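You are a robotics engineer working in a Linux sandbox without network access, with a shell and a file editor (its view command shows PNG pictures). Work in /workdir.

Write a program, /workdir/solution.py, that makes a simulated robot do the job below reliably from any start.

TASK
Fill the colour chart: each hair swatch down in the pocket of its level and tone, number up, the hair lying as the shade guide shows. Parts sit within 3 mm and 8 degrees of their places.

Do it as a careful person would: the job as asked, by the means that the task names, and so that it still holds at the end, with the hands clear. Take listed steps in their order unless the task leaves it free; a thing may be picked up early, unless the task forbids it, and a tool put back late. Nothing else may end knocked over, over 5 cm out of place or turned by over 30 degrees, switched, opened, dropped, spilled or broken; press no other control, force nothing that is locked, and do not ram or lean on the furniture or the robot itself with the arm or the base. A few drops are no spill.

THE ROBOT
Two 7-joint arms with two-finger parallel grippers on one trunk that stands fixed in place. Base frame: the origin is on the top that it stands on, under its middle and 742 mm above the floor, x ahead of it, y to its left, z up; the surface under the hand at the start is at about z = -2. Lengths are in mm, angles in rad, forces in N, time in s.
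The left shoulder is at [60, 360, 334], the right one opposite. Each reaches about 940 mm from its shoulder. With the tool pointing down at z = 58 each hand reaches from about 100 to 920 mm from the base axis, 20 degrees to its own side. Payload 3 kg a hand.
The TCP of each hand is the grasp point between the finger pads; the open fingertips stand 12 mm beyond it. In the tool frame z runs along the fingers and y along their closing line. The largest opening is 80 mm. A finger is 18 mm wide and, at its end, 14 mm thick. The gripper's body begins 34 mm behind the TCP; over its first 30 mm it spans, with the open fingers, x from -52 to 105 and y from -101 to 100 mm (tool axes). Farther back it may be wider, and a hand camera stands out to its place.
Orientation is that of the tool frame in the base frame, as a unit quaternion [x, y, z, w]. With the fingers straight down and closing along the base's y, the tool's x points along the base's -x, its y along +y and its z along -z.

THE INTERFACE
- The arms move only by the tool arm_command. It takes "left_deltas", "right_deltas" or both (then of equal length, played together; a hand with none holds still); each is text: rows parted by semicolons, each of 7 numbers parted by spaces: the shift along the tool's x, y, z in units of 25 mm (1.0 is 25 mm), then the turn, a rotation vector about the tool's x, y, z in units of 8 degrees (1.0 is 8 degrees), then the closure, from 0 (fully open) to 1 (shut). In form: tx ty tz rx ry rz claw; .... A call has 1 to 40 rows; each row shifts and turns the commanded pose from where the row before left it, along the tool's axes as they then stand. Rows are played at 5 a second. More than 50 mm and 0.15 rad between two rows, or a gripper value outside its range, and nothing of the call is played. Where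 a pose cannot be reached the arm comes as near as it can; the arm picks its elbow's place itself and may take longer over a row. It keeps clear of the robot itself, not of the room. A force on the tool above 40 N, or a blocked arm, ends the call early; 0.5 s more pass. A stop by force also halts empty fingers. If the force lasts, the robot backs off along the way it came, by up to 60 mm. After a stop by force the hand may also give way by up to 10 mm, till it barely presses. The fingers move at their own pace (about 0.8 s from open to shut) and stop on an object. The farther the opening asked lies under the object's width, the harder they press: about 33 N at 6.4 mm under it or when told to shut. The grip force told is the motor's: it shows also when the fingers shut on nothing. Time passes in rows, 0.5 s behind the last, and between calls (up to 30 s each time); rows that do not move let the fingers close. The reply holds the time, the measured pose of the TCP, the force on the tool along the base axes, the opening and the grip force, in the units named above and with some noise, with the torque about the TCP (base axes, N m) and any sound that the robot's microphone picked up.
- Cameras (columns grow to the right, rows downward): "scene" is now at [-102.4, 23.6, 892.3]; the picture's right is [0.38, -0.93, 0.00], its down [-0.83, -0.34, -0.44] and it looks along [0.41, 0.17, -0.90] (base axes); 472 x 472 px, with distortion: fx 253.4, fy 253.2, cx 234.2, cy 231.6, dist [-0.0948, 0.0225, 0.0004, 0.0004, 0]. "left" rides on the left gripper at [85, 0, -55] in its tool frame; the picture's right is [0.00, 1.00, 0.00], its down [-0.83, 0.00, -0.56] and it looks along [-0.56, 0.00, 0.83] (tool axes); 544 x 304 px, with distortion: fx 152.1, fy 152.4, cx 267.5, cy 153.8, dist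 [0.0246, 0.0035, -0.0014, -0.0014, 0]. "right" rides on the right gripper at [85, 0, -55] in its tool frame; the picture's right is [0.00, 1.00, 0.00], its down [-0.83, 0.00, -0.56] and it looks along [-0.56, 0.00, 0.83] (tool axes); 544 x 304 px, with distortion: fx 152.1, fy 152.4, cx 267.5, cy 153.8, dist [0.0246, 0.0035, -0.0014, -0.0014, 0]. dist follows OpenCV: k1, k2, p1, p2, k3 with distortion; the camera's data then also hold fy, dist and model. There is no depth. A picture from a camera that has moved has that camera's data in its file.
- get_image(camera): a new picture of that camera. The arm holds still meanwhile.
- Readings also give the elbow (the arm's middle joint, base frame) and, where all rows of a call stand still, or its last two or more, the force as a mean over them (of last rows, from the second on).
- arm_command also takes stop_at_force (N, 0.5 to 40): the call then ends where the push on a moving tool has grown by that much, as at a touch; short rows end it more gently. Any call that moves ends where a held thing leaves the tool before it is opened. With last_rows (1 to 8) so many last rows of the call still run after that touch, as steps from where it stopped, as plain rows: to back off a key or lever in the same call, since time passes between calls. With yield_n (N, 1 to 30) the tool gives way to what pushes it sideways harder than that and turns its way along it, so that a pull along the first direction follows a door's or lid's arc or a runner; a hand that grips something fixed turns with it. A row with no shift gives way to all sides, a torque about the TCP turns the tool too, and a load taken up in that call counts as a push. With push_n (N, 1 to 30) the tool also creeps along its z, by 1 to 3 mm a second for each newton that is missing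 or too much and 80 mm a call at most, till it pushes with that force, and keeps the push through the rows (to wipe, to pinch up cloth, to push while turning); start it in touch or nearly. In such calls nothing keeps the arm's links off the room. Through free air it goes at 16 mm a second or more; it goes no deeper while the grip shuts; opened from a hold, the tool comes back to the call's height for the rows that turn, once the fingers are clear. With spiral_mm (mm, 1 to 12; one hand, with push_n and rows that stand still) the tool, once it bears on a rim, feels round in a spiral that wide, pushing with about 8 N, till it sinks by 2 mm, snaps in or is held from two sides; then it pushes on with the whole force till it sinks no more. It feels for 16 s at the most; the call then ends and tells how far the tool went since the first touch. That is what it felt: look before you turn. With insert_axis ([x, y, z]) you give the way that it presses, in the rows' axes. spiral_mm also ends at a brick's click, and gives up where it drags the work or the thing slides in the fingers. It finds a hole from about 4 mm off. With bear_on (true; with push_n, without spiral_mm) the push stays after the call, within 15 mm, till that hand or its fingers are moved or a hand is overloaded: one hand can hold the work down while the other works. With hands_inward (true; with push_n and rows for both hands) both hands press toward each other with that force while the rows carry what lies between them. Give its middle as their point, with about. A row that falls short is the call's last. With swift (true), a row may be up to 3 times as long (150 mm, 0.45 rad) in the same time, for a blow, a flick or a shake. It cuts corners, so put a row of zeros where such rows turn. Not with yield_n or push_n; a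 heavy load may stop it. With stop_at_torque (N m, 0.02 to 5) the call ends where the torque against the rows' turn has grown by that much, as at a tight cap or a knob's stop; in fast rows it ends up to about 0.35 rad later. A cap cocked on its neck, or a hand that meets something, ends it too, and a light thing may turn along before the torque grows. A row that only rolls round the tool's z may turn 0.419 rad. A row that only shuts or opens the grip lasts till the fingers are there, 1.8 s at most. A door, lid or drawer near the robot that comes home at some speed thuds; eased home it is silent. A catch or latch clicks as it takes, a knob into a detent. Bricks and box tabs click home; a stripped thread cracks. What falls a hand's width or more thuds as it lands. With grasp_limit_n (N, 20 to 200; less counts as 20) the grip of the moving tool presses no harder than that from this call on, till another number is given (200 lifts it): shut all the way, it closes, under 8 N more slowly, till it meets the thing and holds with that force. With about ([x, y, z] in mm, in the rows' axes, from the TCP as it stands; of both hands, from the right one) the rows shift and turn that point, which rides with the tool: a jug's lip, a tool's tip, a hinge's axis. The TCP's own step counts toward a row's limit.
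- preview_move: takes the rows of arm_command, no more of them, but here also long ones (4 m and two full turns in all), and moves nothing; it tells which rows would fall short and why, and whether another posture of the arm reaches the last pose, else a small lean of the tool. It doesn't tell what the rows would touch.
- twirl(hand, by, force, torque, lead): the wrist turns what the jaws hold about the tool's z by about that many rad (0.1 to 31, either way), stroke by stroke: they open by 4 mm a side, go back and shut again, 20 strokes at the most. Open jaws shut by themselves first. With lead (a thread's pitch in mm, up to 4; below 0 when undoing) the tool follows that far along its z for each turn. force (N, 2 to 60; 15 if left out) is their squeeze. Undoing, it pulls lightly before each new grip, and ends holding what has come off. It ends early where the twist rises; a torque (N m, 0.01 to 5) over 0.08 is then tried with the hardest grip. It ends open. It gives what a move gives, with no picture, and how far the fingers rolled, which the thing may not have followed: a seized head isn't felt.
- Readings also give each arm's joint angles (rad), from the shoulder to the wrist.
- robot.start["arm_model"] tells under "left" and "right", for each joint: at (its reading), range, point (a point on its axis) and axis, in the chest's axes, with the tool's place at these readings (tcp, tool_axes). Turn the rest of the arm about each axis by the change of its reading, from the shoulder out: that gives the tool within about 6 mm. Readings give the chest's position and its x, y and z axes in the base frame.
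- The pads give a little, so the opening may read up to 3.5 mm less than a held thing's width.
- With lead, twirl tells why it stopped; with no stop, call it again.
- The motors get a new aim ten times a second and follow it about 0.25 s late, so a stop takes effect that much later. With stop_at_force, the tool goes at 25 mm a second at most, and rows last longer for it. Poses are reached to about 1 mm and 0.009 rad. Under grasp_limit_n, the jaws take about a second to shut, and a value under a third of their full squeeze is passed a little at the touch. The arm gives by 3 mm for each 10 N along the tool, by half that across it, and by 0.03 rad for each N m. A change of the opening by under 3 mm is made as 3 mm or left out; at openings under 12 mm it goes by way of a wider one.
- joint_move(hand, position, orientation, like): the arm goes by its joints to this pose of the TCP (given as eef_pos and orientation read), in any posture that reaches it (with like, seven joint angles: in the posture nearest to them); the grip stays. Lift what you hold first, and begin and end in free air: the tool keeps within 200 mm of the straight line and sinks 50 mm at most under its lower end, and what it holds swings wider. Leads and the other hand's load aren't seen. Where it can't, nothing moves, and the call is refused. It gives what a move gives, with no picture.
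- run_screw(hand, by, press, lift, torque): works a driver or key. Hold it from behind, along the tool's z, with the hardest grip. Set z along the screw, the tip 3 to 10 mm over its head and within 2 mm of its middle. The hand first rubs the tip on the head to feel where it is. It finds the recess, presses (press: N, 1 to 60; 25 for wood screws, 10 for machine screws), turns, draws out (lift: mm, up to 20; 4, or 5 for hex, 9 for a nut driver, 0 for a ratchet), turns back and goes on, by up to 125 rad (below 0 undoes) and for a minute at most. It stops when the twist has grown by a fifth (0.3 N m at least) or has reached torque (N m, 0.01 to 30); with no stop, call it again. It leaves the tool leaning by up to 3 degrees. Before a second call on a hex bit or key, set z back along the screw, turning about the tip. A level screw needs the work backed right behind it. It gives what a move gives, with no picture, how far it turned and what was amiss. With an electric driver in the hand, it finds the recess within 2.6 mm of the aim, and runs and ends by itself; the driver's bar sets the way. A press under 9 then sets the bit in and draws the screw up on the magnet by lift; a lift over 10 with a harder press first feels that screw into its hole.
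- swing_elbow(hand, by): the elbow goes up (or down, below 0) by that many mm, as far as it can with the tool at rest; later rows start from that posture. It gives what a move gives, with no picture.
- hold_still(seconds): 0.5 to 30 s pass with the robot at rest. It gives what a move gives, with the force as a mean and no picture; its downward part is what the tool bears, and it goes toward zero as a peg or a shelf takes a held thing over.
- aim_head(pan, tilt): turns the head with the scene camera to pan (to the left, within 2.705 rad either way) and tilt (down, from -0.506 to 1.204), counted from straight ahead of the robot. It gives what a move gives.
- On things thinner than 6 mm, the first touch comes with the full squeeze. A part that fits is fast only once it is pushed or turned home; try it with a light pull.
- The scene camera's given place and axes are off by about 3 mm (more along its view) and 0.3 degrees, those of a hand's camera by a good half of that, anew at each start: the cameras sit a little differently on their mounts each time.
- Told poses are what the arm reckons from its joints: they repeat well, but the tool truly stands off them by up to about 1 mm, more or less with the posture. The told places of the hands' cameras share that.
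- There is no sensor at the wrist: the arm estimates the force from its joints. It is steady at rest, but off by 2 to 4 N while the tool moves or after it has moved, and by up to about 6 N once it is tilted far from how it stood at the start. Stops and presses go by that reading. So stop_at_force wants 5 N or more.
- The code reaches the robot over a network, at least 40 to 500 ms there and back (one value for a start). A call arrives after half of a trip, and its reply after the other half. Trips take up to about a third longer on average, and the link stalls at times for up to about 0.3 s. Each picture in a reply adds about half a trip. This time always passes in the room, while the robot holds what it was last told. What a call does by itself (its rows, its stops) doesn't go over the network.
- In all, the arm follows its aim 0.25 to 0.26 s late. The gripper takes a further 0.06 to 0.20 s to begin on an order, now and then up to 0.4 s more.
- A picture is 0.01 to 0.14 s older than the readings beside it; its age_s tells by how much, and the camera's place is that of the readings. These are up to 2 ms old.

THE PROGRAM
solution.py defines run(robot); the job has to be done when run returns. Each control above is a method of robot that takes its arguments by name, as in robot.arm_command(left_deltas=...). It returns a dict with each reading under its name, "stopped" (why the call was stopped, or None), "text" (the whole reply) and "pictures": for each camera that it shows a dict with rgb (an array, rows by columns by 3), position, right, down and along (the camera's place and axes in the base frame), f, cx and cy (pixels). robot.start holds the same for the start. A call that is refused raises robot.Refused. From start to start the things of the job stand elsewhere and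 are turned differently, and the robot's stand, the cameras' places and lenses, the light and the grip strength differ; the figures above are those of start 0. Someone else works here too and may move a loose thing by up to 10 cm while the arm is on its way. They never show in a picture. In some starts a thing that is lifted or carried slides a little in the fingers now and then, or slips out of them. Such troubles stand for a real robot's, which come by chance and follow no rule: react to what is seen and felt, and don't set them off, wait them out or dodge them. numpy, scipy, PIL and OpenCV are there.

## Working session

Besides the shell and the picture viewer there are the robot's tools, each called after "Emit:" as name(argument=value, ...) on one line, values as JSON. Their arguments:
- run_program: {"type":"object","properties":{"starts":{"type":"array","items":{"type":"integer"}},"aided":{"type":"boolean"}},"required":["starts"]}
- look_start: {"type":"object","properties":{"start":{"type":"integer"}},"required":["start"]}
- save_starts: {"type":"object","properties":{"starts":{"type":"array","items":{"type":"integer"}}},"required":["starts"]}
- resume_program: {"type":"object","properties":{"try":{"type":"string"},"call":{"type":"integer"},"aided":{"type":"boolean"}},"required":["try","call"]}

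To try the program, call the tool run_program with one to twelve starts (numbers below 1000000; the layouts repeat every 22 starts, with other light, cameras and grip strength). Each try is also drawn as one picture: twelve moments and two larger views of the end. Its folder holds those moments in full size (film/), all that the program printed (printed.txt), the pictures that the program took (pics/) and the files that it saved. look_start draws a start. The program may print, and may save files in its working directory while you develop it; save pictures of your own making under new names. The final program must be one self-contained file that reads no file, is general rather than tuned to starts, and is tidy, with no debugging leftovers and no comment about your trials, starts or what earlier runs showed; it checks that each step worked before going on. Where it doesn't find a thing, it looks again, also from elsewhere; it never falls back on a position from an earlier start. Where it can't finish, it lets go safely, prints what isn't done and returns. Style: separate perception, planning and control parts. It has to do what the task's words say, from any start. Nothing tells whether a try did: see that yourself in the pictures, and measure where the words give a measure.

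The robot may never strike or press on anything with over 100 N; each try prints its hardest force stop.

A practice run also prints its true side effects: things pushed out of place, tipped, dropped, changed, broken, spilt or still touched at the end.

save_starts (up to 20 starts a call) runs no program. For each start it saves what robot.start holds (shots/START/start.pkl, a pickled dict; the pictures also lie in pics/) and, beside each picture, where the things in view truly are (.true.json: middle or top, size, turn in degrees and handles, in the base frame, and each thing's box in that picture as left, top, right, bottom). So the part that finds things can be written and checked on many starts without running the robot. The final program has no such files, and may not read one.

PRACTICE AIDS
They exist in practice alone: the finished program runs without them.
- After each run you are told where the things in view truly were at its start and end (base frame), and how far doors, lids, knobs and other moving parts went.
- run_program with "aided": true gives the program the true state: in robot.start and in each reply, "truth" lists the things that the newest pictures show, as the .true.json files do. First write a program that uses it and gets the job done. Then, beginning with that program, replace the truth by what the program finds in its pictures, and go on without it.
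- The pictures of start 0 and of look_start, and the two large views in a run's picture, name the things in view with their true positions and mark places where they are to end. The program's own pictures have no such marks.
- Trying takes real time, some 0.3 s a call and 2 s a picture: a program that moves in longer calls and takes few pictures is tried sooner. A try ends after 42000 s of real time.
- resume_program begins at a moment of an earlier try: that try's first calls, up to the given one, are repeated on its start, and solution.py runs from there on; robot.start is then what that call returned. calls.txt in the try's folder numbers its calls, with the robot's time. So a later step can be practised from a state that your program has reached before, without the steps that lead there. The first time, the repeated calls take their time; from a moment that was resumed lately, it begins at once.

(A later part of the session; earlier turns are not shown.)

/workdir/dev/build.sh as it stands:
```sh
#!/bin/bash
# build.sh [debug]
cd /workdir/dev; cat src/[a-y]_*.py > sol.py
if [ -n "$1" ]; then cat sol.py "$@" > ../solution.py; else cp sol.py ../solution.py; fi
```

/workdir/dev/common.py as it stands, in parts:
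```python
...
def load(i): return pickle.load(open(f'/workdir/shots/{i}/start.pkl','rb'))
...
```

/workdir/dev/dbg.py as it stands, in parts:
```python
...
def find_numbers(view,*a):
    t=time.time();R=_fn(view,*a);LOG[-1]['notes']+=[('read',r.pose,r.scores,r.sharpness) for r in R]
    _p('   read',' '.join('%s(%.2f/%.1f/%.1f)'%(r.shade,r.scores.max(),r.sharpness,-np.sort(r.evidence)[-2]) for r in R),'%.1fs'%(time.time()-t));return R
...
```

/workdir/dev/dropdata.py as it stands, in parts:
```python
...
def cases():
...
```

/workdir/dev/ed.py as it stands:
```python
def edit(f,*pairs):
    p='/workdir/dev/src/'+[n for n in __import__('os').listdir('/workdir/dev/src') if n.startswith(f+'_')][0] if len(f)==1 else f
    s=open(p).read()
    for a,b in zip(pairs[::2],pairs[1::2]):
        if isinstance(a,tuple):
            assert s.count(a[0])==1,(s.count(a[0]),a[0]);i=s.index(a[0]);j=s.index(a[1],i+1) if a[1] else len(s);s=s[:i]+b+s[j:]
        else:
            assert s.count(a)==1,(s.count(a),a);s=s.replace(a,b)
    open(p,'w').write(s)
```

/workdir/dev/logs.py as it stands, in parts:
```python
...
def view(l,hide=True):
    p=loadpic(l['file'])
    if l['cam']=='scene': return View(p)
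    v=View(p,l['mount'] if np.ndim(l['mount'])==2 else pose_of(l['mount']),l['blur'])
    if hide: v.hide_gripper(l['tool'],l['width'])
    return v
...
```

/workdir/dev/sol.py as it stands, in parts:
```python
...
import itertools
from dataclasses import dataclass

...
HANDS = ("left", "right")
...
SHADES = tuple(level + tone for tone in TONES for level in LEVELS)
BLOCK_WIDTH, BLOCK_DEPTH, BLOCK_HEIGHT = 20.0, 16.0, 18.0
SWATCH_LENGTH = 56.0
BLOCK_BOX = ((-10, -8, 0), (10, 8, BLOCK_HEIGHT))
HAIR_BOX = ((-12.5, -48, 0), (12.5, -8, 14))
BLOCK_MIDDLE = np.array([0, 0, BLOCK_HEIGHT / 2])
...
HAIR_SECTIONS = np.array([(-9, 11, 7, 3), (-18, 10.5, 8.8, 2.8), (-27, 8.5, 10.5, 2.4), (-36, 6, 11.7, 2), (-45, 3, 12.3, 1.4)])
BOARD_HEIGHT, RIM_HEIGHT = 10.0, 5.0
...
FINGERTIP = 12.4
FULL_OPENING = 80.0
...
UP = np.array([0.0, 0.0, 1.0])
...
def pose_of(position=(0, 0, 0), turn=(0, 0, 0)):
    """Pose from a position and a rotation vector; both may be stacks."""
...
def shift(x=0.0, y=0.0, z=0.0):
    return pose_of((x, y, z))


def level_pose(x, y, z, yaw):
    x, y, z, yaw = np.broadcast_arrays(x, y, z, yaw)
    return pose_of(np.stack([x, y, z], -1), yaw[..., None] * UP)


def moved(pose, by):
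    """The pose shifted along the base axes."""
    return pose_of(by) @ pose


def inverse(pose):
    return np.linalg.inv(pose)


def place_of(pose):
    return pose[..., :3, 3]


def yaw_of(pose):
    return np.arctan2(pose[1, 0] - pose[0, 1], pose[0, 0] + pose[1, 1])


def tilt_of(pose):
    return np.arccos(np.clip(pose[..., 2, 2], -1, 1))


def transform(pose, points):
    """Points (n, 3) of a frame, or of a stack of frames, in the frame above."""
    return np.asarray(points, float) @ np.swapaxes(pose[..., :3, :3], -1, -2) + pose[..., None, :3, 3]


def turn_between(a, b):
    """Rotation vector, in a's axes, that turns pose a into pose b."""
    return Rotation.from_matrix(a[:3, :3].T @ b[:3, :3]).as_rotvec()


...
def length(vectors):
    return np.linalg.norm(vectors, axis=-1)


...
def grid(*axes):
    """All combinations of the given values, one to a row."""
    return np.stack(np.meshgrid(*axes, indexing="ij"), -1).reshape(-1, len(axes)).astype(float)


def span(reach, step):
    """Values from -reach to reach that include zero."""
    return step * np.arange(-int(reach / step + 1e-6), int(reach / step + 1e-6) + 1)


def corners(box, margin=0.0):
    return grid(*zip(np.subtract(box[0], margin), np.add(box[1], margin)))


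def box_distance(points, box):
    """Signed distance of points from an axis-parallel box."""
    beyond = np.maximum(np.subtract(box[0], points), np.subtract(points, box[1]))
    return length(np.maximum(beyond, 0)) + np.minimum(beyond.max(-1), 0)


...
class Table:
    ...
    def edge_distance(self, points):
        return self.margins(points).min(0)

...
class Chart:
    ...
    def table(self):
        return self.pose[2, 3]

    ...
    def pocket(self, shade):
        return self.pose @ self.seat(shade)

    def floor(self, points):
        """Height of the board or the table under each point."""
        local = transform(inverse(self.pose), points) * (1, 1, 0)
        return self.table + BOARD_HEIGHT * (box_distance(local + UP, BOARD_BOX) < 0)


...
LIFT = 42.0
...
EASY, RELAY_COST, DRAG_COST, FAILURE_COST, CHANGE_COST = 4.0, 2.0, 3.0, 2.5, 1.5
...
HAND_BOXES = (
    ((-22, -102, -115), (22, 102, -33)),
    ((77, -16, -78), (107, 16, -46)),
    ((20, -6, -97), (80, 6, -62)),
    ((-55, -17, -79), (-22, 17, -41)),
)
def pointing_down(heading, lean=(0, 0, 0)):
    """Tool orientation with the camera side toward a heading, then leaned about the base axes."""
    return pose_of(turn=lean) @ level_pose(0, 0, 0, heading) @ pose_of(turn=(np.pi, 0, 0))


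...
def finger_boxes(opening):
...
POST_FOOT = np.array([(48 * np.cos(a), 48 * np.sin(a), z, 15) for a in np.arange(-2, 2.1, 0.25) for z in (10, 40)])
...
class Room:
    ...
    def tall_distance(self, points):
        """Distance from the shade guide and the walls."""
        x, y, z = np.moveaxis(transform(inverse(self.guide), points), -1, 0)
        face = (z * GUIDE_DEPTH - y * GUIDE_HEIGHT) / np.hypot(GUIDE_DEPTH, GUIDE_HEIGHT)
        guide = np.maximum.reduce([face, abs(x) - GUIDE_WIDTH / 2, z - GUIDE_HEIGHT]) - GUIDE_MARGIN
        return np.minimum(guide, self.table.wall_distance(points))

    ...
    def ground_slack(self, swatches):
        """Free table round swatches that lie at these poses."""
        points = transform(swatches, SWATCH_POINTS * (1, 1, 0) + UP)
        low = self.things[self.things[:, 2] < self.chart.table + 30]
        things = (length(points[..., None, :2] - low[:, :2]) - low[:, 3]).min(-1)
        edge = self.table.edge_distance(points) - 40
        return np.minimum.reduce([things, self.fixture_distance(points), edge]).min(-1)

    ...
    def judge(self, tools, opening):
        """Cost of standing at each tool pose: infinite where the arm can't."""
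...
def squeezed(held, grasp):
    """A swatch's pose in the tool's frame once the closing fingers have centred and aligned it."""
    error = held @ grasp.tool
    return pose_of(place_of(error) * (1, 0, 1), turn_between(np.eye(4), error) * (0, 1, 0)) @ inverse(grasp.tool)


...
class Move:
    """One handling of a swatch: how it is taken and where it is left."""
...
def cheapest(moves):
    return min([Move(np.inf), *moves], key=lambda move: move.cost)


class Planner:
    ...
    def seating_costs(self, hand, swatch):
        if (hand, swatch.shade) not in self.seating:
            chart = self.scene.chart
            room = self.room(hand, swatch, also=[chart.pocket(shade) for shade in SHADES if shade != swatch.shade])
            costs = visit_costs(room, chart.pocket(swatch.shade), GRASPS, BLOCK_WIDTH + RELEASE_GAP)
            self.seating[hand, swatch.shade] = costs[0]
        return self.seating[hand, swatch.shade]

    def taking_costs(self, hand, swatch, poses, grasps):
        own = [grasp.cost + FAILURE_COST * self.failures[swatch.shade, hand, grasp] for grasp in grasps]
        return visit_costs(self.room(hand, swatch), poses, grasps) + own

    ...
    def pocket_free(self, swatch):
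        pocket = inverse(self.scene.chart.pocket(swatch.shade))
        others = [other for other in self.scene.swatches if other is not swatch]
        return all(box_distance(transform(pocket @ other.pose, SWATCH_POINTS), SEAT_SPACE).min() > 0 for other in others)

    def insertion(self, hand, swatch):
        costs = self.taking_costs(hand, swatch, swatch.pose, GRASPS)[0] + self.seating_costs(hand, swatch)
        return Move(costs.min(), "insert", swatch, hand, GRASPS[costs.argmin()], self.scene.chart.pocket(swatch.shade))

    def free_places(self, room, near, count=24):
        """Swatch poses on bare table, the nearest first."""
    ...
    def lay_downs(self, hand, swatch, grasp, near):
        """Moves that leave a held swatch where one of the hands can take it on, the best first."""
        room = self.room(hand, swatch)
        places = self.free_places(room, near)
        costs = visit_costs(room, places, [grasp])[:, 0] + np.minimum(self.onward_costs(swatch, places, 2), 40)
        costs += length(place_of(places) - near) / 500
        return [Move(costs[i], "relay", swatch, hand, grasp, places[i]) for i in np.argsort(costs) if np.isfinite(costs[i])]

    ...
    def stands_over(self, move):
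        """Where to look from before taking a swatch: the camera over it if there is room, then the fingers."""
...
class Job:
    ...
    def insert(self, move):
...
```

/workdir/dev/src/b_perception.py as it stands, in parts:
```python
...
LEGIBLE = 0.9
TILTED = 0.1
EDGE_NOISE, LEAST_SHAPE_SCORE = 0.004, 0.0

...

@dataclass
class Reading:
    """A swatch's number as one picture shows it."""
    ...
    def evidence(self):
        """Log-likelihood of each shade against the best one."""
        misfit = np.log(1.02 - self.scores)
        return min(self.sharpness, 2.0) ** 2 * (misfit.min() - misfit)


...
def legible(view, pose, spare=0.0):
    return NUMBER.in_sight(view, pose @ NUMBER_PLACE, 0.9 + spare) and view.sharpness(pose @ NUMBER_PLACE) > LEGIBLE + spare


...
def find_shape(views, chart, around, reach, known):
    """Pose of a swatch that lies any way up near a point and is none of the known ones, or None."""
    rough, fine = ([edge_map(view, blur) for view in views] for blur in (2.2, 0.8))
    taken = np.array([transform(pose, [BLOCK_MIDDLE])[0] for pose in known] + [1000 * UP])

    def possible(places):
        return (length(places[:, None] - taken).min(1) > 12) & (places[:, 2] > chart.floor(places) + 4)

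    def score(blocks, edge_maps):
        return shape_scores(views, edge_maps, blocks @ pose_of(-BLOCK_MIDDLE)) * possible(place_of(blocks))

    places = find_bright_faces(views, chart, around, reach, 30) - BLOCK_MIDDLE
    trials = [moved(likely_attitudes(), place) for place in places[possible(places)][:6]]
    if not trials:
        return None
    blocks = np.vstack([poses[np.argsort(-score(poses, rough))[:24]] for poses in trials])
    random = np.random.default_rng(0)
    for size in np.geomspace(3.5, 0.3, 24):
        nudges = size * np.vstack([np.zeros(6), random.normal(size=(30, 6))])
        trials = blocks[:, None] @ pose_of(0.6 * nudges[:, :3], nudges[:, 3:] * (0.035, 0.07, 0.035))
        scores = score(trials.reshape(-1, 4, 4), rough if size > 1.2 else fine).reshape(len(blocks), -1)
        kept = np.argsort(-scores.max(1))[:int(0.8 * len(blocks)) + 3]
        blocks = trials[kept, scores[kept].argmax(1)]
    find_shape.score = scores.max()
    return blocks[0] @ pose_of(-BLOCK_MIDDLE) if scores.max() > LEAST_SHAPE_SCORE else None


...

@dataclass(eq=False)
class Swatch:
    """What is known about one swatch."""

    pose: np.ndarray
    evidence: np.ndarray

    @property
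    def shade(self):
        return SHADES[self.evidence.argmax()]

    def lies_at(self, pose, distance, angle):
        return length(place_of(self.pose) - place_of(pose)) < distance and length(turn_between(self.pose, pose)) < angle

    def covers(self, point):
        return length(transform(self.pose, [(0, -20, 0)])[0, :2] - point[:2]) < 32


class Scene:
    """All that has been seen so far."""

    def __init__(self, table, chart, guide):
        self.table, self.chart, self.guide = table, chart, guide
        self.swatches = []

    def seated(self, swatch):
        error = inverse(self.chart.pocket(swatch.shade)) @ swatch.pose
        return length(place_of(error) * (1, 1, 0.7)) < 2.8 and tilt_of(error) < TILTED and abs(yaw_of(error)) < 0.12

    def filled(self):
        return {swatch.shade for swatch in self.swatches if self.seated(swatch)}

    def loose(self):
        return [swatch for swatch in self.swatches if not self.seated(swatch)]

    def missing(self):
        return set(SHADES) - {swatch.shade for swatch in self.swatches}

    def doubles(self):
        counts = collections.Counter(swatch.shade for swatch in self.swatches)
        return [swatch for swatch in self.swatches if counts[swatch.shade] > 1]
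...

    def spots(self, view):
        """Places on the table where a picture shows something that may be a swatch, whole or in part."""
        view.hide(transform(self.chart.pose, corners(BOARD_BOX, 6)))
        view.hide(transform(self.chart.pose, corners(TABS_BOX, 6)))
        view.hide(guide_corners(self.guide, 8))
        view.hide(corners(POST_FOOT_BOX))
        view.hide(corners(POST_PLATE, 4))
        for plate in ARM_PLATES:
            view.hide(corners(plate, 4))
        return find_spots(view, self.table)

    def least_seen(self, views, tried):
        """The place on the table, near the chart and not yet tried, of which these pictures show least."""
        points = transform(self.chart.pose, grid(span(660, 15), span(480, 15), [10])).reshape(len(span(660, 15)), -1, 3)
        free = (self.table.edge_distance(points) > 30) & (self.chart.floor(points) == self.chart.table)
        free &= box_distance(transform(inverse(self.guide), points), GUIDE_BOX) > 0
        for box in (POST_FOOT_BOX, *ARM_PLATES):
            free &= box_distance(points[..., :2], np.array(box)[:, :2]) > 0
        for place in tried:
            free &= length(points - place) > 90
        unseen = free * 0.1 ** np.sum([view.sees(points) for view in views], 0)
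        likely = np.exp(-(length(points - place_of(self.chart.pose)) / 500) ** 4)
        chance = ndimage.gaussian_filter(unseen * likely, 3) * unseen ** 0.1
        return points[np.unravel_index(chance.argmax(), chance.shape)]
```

```bash
cd /workdir; ls; ls runs 2>/dev/null | head -30; cat dev/t_shape.py dev/dropdata.py
```

```text
dev
pics
runs
shots
solution.py
start0
tmp
002_start0
004_start4
005_start4
006_start4
007_start4
008_start15
009_start4
010_start4
011_start2
011_start25
011_start38
011_start4
012_start16
013_start0
013_start14
013_start15
013_start20
013_start25
013_start38
013_start4
013_start9
014_start16
014_start4
015_start12
015_start16
015_start18
015_start2
015_start21
015_start3
015_start4
from dropdata import *
import sol
C=cases();sub=eval(sys.argv[1]);txt=[];neg=[]
for i,c in enumerate(C):
    V=[view(c['logs'][k]) for k in sub];t0=time.time()
    T=list({tuple(t['centre']):t for l in c['logs'][:4] for t in l['truth'] if t['name']=='hair swatch'}.values())
    known=[level_pose(*t['centre'],np.radians(t['yaw']))@shift(0,20,-9) for t in T if t['tilt']<40]
    todo=[t for t in T if t['tilt']>=40 and length((t['centre']-c['point'])[:2])<75]
    if not todo: continue
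    for j in range(4):
        P=find_shape(V,c['chart'],c['point'],90,known);s=find_shape.score
        m=transform(P,[(0,-20,9)])[0];t=min(T,key=lambda t:length(m-t['centre']));e=length(m-t['centre'])
        if e<6 and t in todo: todo.remove(t);txt.append('%.2f/%.1f/%d'%(s,e,np.degrees(tilt_of(P))-t['tilt']))
        if e>=6: neg.append(s)
        known.append(P)
        if s<.4: break
    txt+=['MISS%d'%i]*len(todo)
print(sub,*txt,np.sort(neg)[-4:],'%.0fs'%(time.time()-t0))
from logs import *
def cases():
    out=[]
    for st in (3,12,18,2):
        L=runlog(15,st);G={}
        for l in L:
            for n in l['notes']:
                if n[0]=='drop': G.setdefault(n[1],dict(st=st,k=n[1],point=n[2],t=n[3],shade=n[4],known=n[5],logs=[],chart=Chart(l['chart']),guide=l['guide']))['logs'].append(l)
        out+=G.values()
    return out
```

```bash
cd /workdir/dev; cp -r src src_v2; cat > /tmp/e1.py <<'EOF'
import sys; sys.path.insert(0,'/workdir/dev')
from ed import edit
edit('a','from dataclasses import dataclass','from dataclasses import dataclass, replace',
'SWATCH_LENGTH = 56.0\n','',
'@dataclass\nclass Table:','''def block_middle(pose):
    return transform(pose, [BLOCK_MIDDLE])[..., 0, :]


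def levelled(pose):
    """Pose of a level swatch that has its block and its length where this one has them."""
    along = pose[:2, 1] if abs(pose[2, 1]) < 0.85 else pose[:2, 0]
    return level_pose(*block_middle(pose) - BLOCK_MIDDLE, np.arctan2(-along[0], along[1]))


@dataclass
class Table:''')
edit('b','EDGE_NOISE, LEAST_SHAPE_SCORE = 0.004, 0.0','EDGE_NOISE, LEAST_SHAPE_SCORE = 0.004, 0.43',
'TILTED = 0.1\n','TILTED, OVERTURNED = 0.1, 0.8\n',
'    find_shape.score = scores.max()\n','',
'taken = np.array([transform(pose, [BLOCK_MIDDLE])[0] for pose in known] + [1000 * UP])','taken = np.array([*map(block_middle, known), 1000 * UP])',
('@dataclass(eq=False)\nclass Swatch:','    def spots(self, view):'),'''@dataclass(eq=False)
class Swatch:
    """What is known about one swatch. It has no shade until its number has been read."""

    pose: np.ndarray
    evidence: np.ndarray = 0.0

    @property
    def shade(self):
        return SHADES[self.evidence.argmax()] if np.any(self.evidence) else None

    @property
    def level(self):
        return self.shade is not None and tilt_of(self.pose) < TILTED

    def __str__(self):
        return f"swatch {self.shade}" if self.shade else "an overturned swatch"

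    def lies_at(self, pose, distance, angle):
        return length(block_middle(self.pose) - block_middle(pose)) < distance and length(turn_between(self.pose, pose)) < angle

    def distance(self, point):
        """How far a point is from the swatch's middle line, seen from above."""
        return length(transform(self.pose, grid([0], range(-40, 1, 5), [8]))[:, :2] - point[:2]).min()


class Scene:
    """All that has been seen so far."""

    def __init__(self, table, chart, guide):
        self.table, self.chart, self.guide = table, chart, guide
        self.swatches = []

    def seated(self, swatch):
        if not swatch.level:
            return False
        error = inverse(self.chart.pocket(swatch.shade)) @ swatch.pose
        return length(place_of(error) * (1, 1, 0.7)) < 2.8 and abs(yaw_of(error)) < 0.12

    def on_chart(self, swatch):
        return (self.chart.floor(transform(swatch.pose, [(0, 0, 9), (0, -40, 4)])) > self.chart.table).any()

    def filled(self):
        return {swatch.shade for swatch in self.swatches if self.seated(swatch)}

    def loose(self):
        return [swatch for swatch in self.swatches if not self.seated(swatch)]

    def near(self, point, distance):
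        return sorted((swatch for swatch in self.swatches if swatch.distance(point) < distance), key=lambda swatch: swatch.distance(point))

    def lacking(self):
        """How many swatches are unaccounted for."""
        return max(0, len(SHADES) - len({swatch.shade or swatch for swatch in self.swatches}))

    def doubles(self):
        counts = collections.Counter(swatch.shade for swatch in self.swatches)
        return [swatch for swatch in self.swatches if swatch.shade and counts[swatch.shade] > 1]

    def forget(self, swatch):
        self.swatches = [known for known in self.swatches if known is not swatch]

    def note(self, view, around, reach):
        """Take in the numbers that a picture shows near a point; tells which swatches those are."""
        seen = []
        for reading in find_numbers(view, self.chart, around, reach):
            swatch = next((known for known in self.swatches if known.lies_at(reading.pose, 10, 0.5)), None)
            if swatch is None:
                swatch = Swatch(reading.pose)
                self.swatches = [known for known in self.swatches if not known.lies_at(reading.pose, 14, 4)] + [swatch]
            swatch.pose = reading.pose
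            swatch.evidence = swatch.evidence + reading.evidence
            seen.append(swatch)
        return seen

    def note_shape(self, views, around):
        """Take in a swatch that these pictures show near a point, but not its number."""
        pose = find_shape(views, self.chart, around, 90, [swatch.pose for swatch in self.swatches])
        if pose is not None:
            self.swatches.append(Swatch(pose))

''',
'free = (self.table.edge_distance(points) > 30) & (self.chart.floor(points) == self.chart.table)',
'free = (self.table.edge_distance(points) > 30) & (self.chart.floor(points) == self.chart.table) & (points[..., 0] > -100)')
EOF
python /tmp/e1.py; ./build.sh dbg.py
cat > t_oblique.py <<'EOF'
from dropdata import *
C=cases();R=[]
for i,c in enumerate(C):
    if i%2!=int(sys.argv[1]): continue
    T=list({tuple(t['centre']):t for l in c['logs'] for t in l['truth'] if t['name']=='hair swatch'}.values())
    for k,l in enumerate(c['logs'][:4]):
        v=view(l)
        for r in find_numbers(v,c['chart'],c['point'],170):
            m=transform(r.pose,[(0,-20,9)])[0];t=min(T,key=lambda t:length(m-t['centre']))
            R.append(dict(i=i,k=k,r=r,t=t,e=m-t['centre'],leg=legible(v,r.pose),h=block_middle(r.pose)[2]-9-c['chart'].floor(block_middle(r.pose)[None])[0],chart=c['chart'],cam=place_of(v.pose)))
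pickle.dump(R,open('/workdir/tmp/obl%s.pkl'%sys.argv[1],'wb'))
EOF
export OMP_NUM_THREADS=1; (python t_oblique.py 0 & python t_oblique.py 1; wait) 2>&1 | tail; ls -la /workdir/tmp/obl*
```

```text
    from logs import *
  File "/workdir/dev/logs.py", line 2, in <module>
    from sol import *
  File "/workdir/dev/sol.py", line 1183, in <module>
    END_GRASPS = [end_grasp(*angles) for angles in np.radians(grid((0, 180), (0, -12, 12, -24, 20)))]
                  ~~~~~~~~~^^^^^^^^^
  File "/workdir/dev/sol.py", line 1171, in end_grasp
    return Grasp(tool, SWATCH_LENGTH, SWATCH_LENGTH + 10, 1.5 + 3 * abs(pitch))
                       ^^^^^^^^^^^^^
NameError: name 'SWATCH_LENGTH' is not definedls: cannot access '/workdir/tmp/obl*': No such file or directory
```

```bash
cd /workdir/dev; cat > /tmp/e2.py <<'EOF'
import sys; sys.path.insert(0,'/workdir/dev')
from ed import edit
edit('c',
'EASY, RELAY_COST, DRAG_COST, FAILURE_COST, CHANGE_COST = 4.0, 2.0, 3.0, 2.5, 1.5\n',
'''EASY, HARD = 4.0, 20.0
RELAY_COST, PUSH_COST, FAILURE_COST, CHANGE_COST = 2.0, 2.5, 2.5, 1.5
RUN_UP, LONGEST_PUSH = 3.5, 90
TURN_PITCHES = np.radians((-27, 44))
''',
('def swatch_points():','RIM_POINTS ='),'''def swatch_points(count):
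    """Points on the block and on top of the hair, with so many along each edge."""
    shares = np.linspace(-1, 1, count)
    block = grid(10 * shares, 8 * shares, (0, BLOCK_HEIGHT))
    side, y = grid(shares, np.linspace(-48, -8, 2 * count - 2, endpoint=False)).T
    hair = [side * np.interp(y, (-48, -38, -8), (12.5, 12, 7)), y, np.interp(y, (-48, -38, -8), (6, 10, 14.5))]
    return np.vstack([block, np.column_stack(hair)])


def rested(poses, height):
    """Swatch poses raised or lowered until they touch a surface."""
    y, z, wide, thick = HAIR_SECTIONS[-1]
    outmost = np.vstack([corners(BLOCK_BOX), grid((-wide, wide), [y], (z - thick, z + thick))])
    return moved(poses, (height - transform(poses, outmost)[..., 2].min(-1))[..., None] * UP)


SWATCH_POINTS = swatch_points(3)
''',
('@dataclass(eq=False)\nclass Grasp:','def squeezed('),'''@dataclass(eq=False)
class Grasp:
    """The tool's pose in a swatch's frame, the width it meets there and the opening to come with.

    turn is how far the tool pitches before it lets go again.
    """

    tool: np.ndarray
    width: float
    opening: float
    cost: float
    tolerance: float = 2.0
    turn: float = 0.0


def tip_over(point, heading, pitch, depth):
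    """Tool pose whose fingers reach down to a point's height, their middle over it at a depth from the tips."""
    height = depth * np.cos(pitch) + 9 * abs(np.sin(pitch))
    return pose_of(point + height * UP) @ pointing_down(heading) @ pose_of(turn=(0, pitch, 0)) @ shift(z=depth - FINGERTIP)


def block_grasp(pitch, heading, clearance):
    """The fingers on the two sides of the block."""
    tool = tip_over(clearance * UP, heading, pitch, FINGERTIP - 3)
    return Grasp(tool, BLOCK_WIDTH, BLOCK_WIDTH + 12, 3 * abs(pitch) + 0.5 * (heading > 0) + 1.5 * (clearance > BOARD_HEIGHT))


GRASPS = [block_grasp(*angles, RIM_HEIGHT + 1.5) for angles in np.radians(grid((0, -12, 12, -24, 20, -33), (-90, 90)))]
HIGH_GRASPS = [block_grasp(*angles, BOARD_HEIGHT + 1.5) for angles in np.radians(grid([0], (-90, 90)))]


def fitting(grasps):
    """Those of the grasps that keep the swatch out of the palm."""
    return [grasp for grasp in grasps if box_distance(transform(inverse(grasp.tool), SWATCH_POINTS), HAND_BOXES[0]).min() > 3]


def carrying_grasps(pose):
    """Grasps of the block from above, whichever way up the swatch lies."""
    frame = inverse(pose) @ levelled(pose)
    tolerance = 2 if tilt_of(pose) < TILTED else 5
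    return fitting([replace(grasp, tool=frame @ grasp.tool, tolerance=tolerance) for grasp in GRASPS + HIGH_GRASPS])


def turning_grasps(pose, floor):
    """Grasps of an overturned swatch by its ends, with which a swing of the wrist rolls it toward number up."""
    frame = moved(levelled(pose), (floor - levelled(pose)[2, 3]) * UP)
    local = inverse(frame) @ pose
    ends = transform(local, SWATCH_POINTS)[:, 1]
    hair_tip = transform(local, [(-12, -48, 2), (12, -48, 2)])[:, 2].max()
    point = np.array([transform(local, [(0, -20, 6)])[0, 0], (ends.min() + ends.max()) / 2, np.clip(hair_tip - 10, 0.3, 4)])
    grasps = []
    for heading, (first, last) in itertools.product((0, np.pi), itertools.permutations(TURN_PITCHES)):
        tool = inverse(local) @ tip_over(point, heading, first, 3.5 if hair_tip > 10 else -9 * abs(np.tan(first)) ** -1 / 3)
        grasps.append(Grasp(tool, np.ptp(ends), np.ptp(ends) + 12, 0, 6, last - first))
    return fitting([grasp for grasp in grasps if tilt_of(turned(pose, grasp)) < tilt_of(pose) - 0.6])


def turned(pose, grasp):
    """How a swatch lies, in its levelled frame, when the grasp lets go of it."""
    pose = pose @ grasp.tool @ pose_of(turn=(0, grasp.turn, 0)) @ inverse(grasp.tool)
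    return inverse(levelled(pose)) @ pose


@functools.cache
def pushers(direction, opening):
    """Ways to set the shut fingers, or one of the open ones, behind a swatch to push it in a direction of its frame."""
    ahead = np.array([np.cos(direction), np.sin(direction), 0])
    outline = np.vstack([swatch_points(5) * (1, 1, share) for share in (0.3, 1)])
    sides = (-opening / 2 - 6, opening / 2 + 6) if opening else (0,)
    grasps = []
    for side, (pitch, flank, slant) in itertools.product(sides, np.radians(grid((0, -15, -24, 20, 35), (-90, 90), (0, -25, 25)))):
        tool = tip_over(np.array([0, -10, 2]), direction + flank + slant, pitch, 6.4) @ shift(y=side)
        tools = moved(tool, -np.arange(15, 90, 1.5)[:, None] * ahead)
        local = transform(inverse(tools), outline)
        clear = np.min([box_distance(local, box).min(1) for box in finger_boxes(opening)], 0) > RUN_UP
        cost = 2 * abs(pitch) + abs(slant) + 0.5 * (opening > 0) + 3 * (ahead[1] > 0.85)
        grasps += [Grasp(tool, 0, opening, cost) for tool in tools[clear][:1]]
    return grasps


''',
'        self.failures = collections.Counter()\n','        self.failures = {hand: [] for hand in HANDS}\n',
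('    def taking_costs(','    def pocket_free('),'''    def taking_costs(self, hand, swatch, poses, grasps):
        """Cost of each grasp (columns) at each pose (rows); it is higher near what has failed before."""
        costs = visit_costs(self.room(hand, swatch), poses, grasps) + [grasp.cost for grasp in grasps]
        for failed in self.failures[hand]:
            change = inverse(failed) @ tools_for(poses, grasps)
            likeness = 0.2 + 0.8 * np.exp(6 * (np.trace(change, axis1=-2, axis2=-1) - 4))
            costs += FAILURE_COST * likeness * np.exp(-(length(place_of(change)) / 20) ** 2)
        return costs

    def note_failure(self, move):
        self.failures[move.hand].append(move.swatch.pose @ move.grasp.tool)

    def onward_costs(self, swatch, poses, count=len(GRASPS)):
        """Cost of the next handling of a swatch that is left at each of these poses."""
        if tilt_of(poses[0]) > OVERTURNED:
            grasps = turning_grasps(poses[0], self.scene.chart.table)
        else:
            grasps = carrying_grasps(poses[0])[:count]
        costs = [np.full(len(poses), HARD)]
        for hand in HANDS if grasps else ():
            seating = np.minimum(self.seating_costs(hand, swatch)[:count], 2 * RELAY_COST) if swatch.level else 0
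            costs.append((self.taking_costs(hand, swatch, poses, grasps) + seating).min(1))
        return np.min(costs, 0)

''',
('    def lay_downs(','    def stands_over('),'''    def lay_downs(self, hand, swatch, grasp, near):
        """Moves that leave a swatch where one of the hands can take it on, the best first."""
        room = self.room(hand, swatch)
        places = rested(self.free_places(room, near) @ turned(swatch.pose, grasp), room.chart.table)
        costs = visit_costs(room, places, [grasp])[:, 0] + self.onward_costs(swatch, places, 2)
        costs += length(place_of(places) - near) / 500
        return [Move(costs[i], "relay", swatch, hand, grasp, places[i]) for i in np.argsort(costs) if np.isfinite(costs[i])]

    def relay(self, hand, swatch, grasps):
        """Take the swatch with the best of these grasps, and put it down where it is easier to handle."""
        taking = self.taking_costs(hand, swatch, swatch.pose, grasps)[0] if grasps else [np.inf]
        if np.isinf(min(taking)):
            return Move(np.inf)
        move = cheapest(self.lay_downs(hand, swatch, grasps[taking.argmin()], place_of(swatch.pose)))
        return replace(move, cost=move.cost + taking.min() + RELAY_COST)

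    def lanes(self, swatch):
        """The directions in which there is free table to push a swatch: cost, direction and poses up to the best stop."""
        room = self.room(HANDS[0], swatch)
        least = min(5.0, room.ground_slack(swatch.pose[None])[0] - 1)
        distances = np.arange(10, 310, 10)
        for direction in np.arange(24) * np.pi / 12:
            lane = swatch.pose @ pose_of(distances[:, None] * (np.cos(direction), np.sin(direction), 0))
            free = (np.minimum.accumulate(room.ground_slack(lane)) > least).sum()
            stops = [stop for stop in (2, 5, 8, 13, 20, 29) if stop < free]
            if stops:
                swerved = (lane[stops, None] @ level_pose(0, -10, 0, span(0.6, 0.6)) @ shift(y=10)).reshape(-1, 4, 4)
                costs = self.onward_costs(swatch, swerved, 6).reshape(len(stops), -1).mean(1) / 2
                costs += room.crampedness(place_of(lane[stops])) + distances[stops] / 70
                yield costs.min(), direction, lane[:min(stops[costs.argmin()] + 1, LONGEST_PUSH // 10)]

    def push(self, swatch):
        """Push the swatch toward where it can be taken."""
        best = Move(np.inf)
        lanes = sorted(self.lanes(swatch), key=lambda lane: lane[0])
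        for (cost, direction, lane), hand, opening in itertools.product(lanes, HANDS, (0, FULL_OPENING)):
            if cost + PUSH_COST < best.cost:
                grasps = pushers(direction, opening)
                starts = self.taking_costs(hand, swatch, swatch.pose, grasps)[0]
                able = np.argsort(starts)[:8]
                way = visit_costs(self.room(hand, swatch), lane[::-2], [grasps[i] for i in able]).max(0)
                costs = cost + PUSH_COST + 0.7 * starts[able] + 0.3 * way
                best = cheapest([best, Move(costs.min(), "push", swatch, hand, grasps[able[costs.argmin()]], lane[-1])])
        return best

    def best_move(self, swatches, active):
        """The easy swatches go first, which makes room round the hard ones."""
        scene = self.scene
        ready = [swatch for swatch in swatches if swatch.level and not scene.seated(swatch) and self.pocket_free(swatch)]
        moves = [self.insertion(hand, swatch) for hand in HANDS for swatch in ready]
        easy = [move for move in moves if move.cost < EASY]
        if easy:
            return min(easy, key=lambda move: move.cost + CHANGE_COST * (move.hand != active))
        for swatch in swatches:
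            moves += [self.relay(hand, swatch, carrying_grasps(swatch.pose)) for hand in HANDS]
            if scene.on_chart(swatch):
                continue
            if tilt_of(swatch.pose) > OVERTURNED:
                turn = cheapest(self.relay(hand, swatch, turning_grasps(swatch.pose, scene.chart.table)) for hand in HANDS)
                if turn.kind:
                    return turn
            elif swatch.level:
                moves.append(self.push(swatch))
        return cheapest(moves)

    def next_move(self, swatches, active):
        """What lies astray on the chart is cleared first, if need be by lifting its neighbours out of their pockets."""
        scene = self.scene
        loose = [swatch for swatch in swatches if not scene.seated(swatch)]
        astray = [swatch for swatch in loose if scene.on_chart(swatch)]
        neighbours = [[other] for swatch in astray for other in scene.near(block_middle(swatch.pose), 45) if other not in astray]
        for group in (astray, *neighbours, loose):
            move = self.best_move([swatch for swatch in group if swatch in swatches], active)
            if move.kind:
                break
        return move

''',
('def visit_costs(','@dataclass\nclass Move:'),'''def tools_for(swatches, grasps):
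    """The tool's pose for each grasp (columns) at each swatch pose (rows)."""
    return np.reshape(swatches, (-1, 1, 4, 4)) @ np.array([grasp.tool for grasp in grasps])


def visit_costs(room, swatches, grasps, opening=None):
    """Cost of coming down with each grasp to each swatch pose and going up again."""
    tools = tools_for(swatches, grasps).reshape(-1, 4, 4)
    opening = opening or grasps[0].opening
    costs = room.judge(tools, opening)
    able = np.isfinite(costs)
    if able.any():
        costs[able] = np.maximum(costs[able], room.judge(moved(tools[able], LIFT * UP), opening))
    return costs.reshape(-1, len(grasps))


''',
'    def box_slack(self','''    def crampedness(self, points):
        """0 for places on open table before the robot, up to about 10 for those next to tall things."""
        robot = np.vstack([self.robot, self.own_foot, POST_FOOT])
        robot = robot[robot[:, 2] < 100]
        space = np.minimum((length(points[:, None, :2] - robot[:, :2]) - robot[:, 3]).min(1), self.tall_distance(points) + 40)
        return np.maximum(0, 130 - space) / 25 + np.maximum(0, 150 - points[:, 0]) / 40

    def box_slack(self''')
EOF
python /tmp/e2.py; ./build.sh dbg.py
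export OMP_NUM_THREADS=1; time (python t_oblique.py 0 & python t_oblique.py 1; wait) 2>&1 | tail; ls -la /workdir/tmp/obl*
```

```text
-rw-r--r-- 1 agent agent 93964 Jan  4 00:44 /workdir/tmp/obl0.pkl
-rw-r--r-- 1 agent agent 98123 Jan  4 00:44 /workdir/tmp/obl1.pkl
real	1m20.335s
user	2m38.666s
sys	0m1.038s
```

```bash
cd /workdir/dev
cat > t_obl2.py <<'EOF'
from dropdata import *
R=sum((pickle.load(open('/workdir/tmp/obl%d.pkl'%k,'rb')) for k in (0,1)),[])
print(len(R))
f=lambda x:'c%d v%d %s sc %.3f sh %.2f leg %d h %.1f tilt %d true %d e %s'%(x['i'],x['k'],x['r'].shade,x['r'].scores.max(),x['r'].sharpness,x['leg'],x['h'],np.degrees(tilt_of(x['r'].pose)),x['t']['tilt'],x['e'].round(1))
print('gross');[print(f(x)) for x in R if length(x['e'])>12 or x['t']['tilt']>45]
lv=[x for x in R if x['t']['tilt']<3 and length(x['e'])<=12]
print('level',len(lv),'read tilted',sum(tilt_of(x['r'].pose)>TILTED for x in lv),np.percentile([length(x['e']) for x in lv],[50,90,99,100]))
[print(f(x)) for x in lv if tilt_of(x['r'].pose)>TILTED or length(x['e'])>4.5]
tl=[x for x in R if 6<=x['t']['tilt']<45]
print('tilted',len(tl),'read level',sum(tilt_of(x['r'].pose)<TILTED for x in tl),np.percentile([length(x['e']) for x in tl],[50,90,99,100]))
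EOF
python t_obl2.py
```

```text
324
gross
c0 v0 10.6 sc 0.924 sh 0.33 leg 0 h -9.8 tilt 30 true 0 e [ 29.4 -35.5  -4. ]
level 244 read tilted 0 [0.97 2.36 4.99 6.08]
c17 v1 10.1 sc 0.943 sh 0.95 leg 1 h -1.6 tilt 0 true 0 e [ 0.5 -4.8 -2.4]
c25 v1 4.6 sc 0.931 sh 0.89 leg 0 h -2.8 tilt 0 true 0 e [-0.9 -4.9 -2.6]
c27 v3 10.4 sc 0.900 sh 0.89 leg 0 h -2.1 tilt 0 true 0 e [ 1.4  5.6 -1.9]
tilted 23 read level 4 [1.23 2.19 2.4  2.44]
```

```bash
cd /workdir/dev; cat >> t_obl2.py <<'EOF'
for a,b in ((0,1),(1,1.15),(1.15,1.3),(1.3,1.5),(1.5,2),(2,9)):
    e=[length(x['e']) for x in lv if a<=x['r'].sharpness<b];print(a,b,len(e),np.percentile(e,[50,90,100]) if e else '')
EOF
python t_obl2.py | tail -6; grep -h "read" ../runs/013_start{4,9,14,25}/printed.txt | grep -o '/[0-9.]*/' | tr -d / | sort -n | awk '{a[NR]=$1}END{for(i=1;i<=10;i++)printf "%s ",a[int(NR*i/10)]}'; grep -h "^.*chart " ../runs/013_*/printed.txt | grep -o 'blur [0-9.]*' | sort | uniq -c
```

```text
0 1 30 [1.88 4.54 6.08]
1 1.15 48 [1.1  2.1  3.68]
1.15 1.3 41 [0.94 2.23 3.12]
1.3 1.5 46 [1.07 2.05 3.12]
1.5 2 58 [0.86 1.64 2.36]
2 9 21 [0.63 0.96 1.29]
1.0 1.1 1.2 1.3 1.4 1.5 1.7 1.8 2.1 3.6       2 blur 0.5
      2 blur 0.6
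      4 blur 0.7
      4 blur 0.8
      2 blur 0.9
      1 blur 1.0
      1 blur 1.1
```

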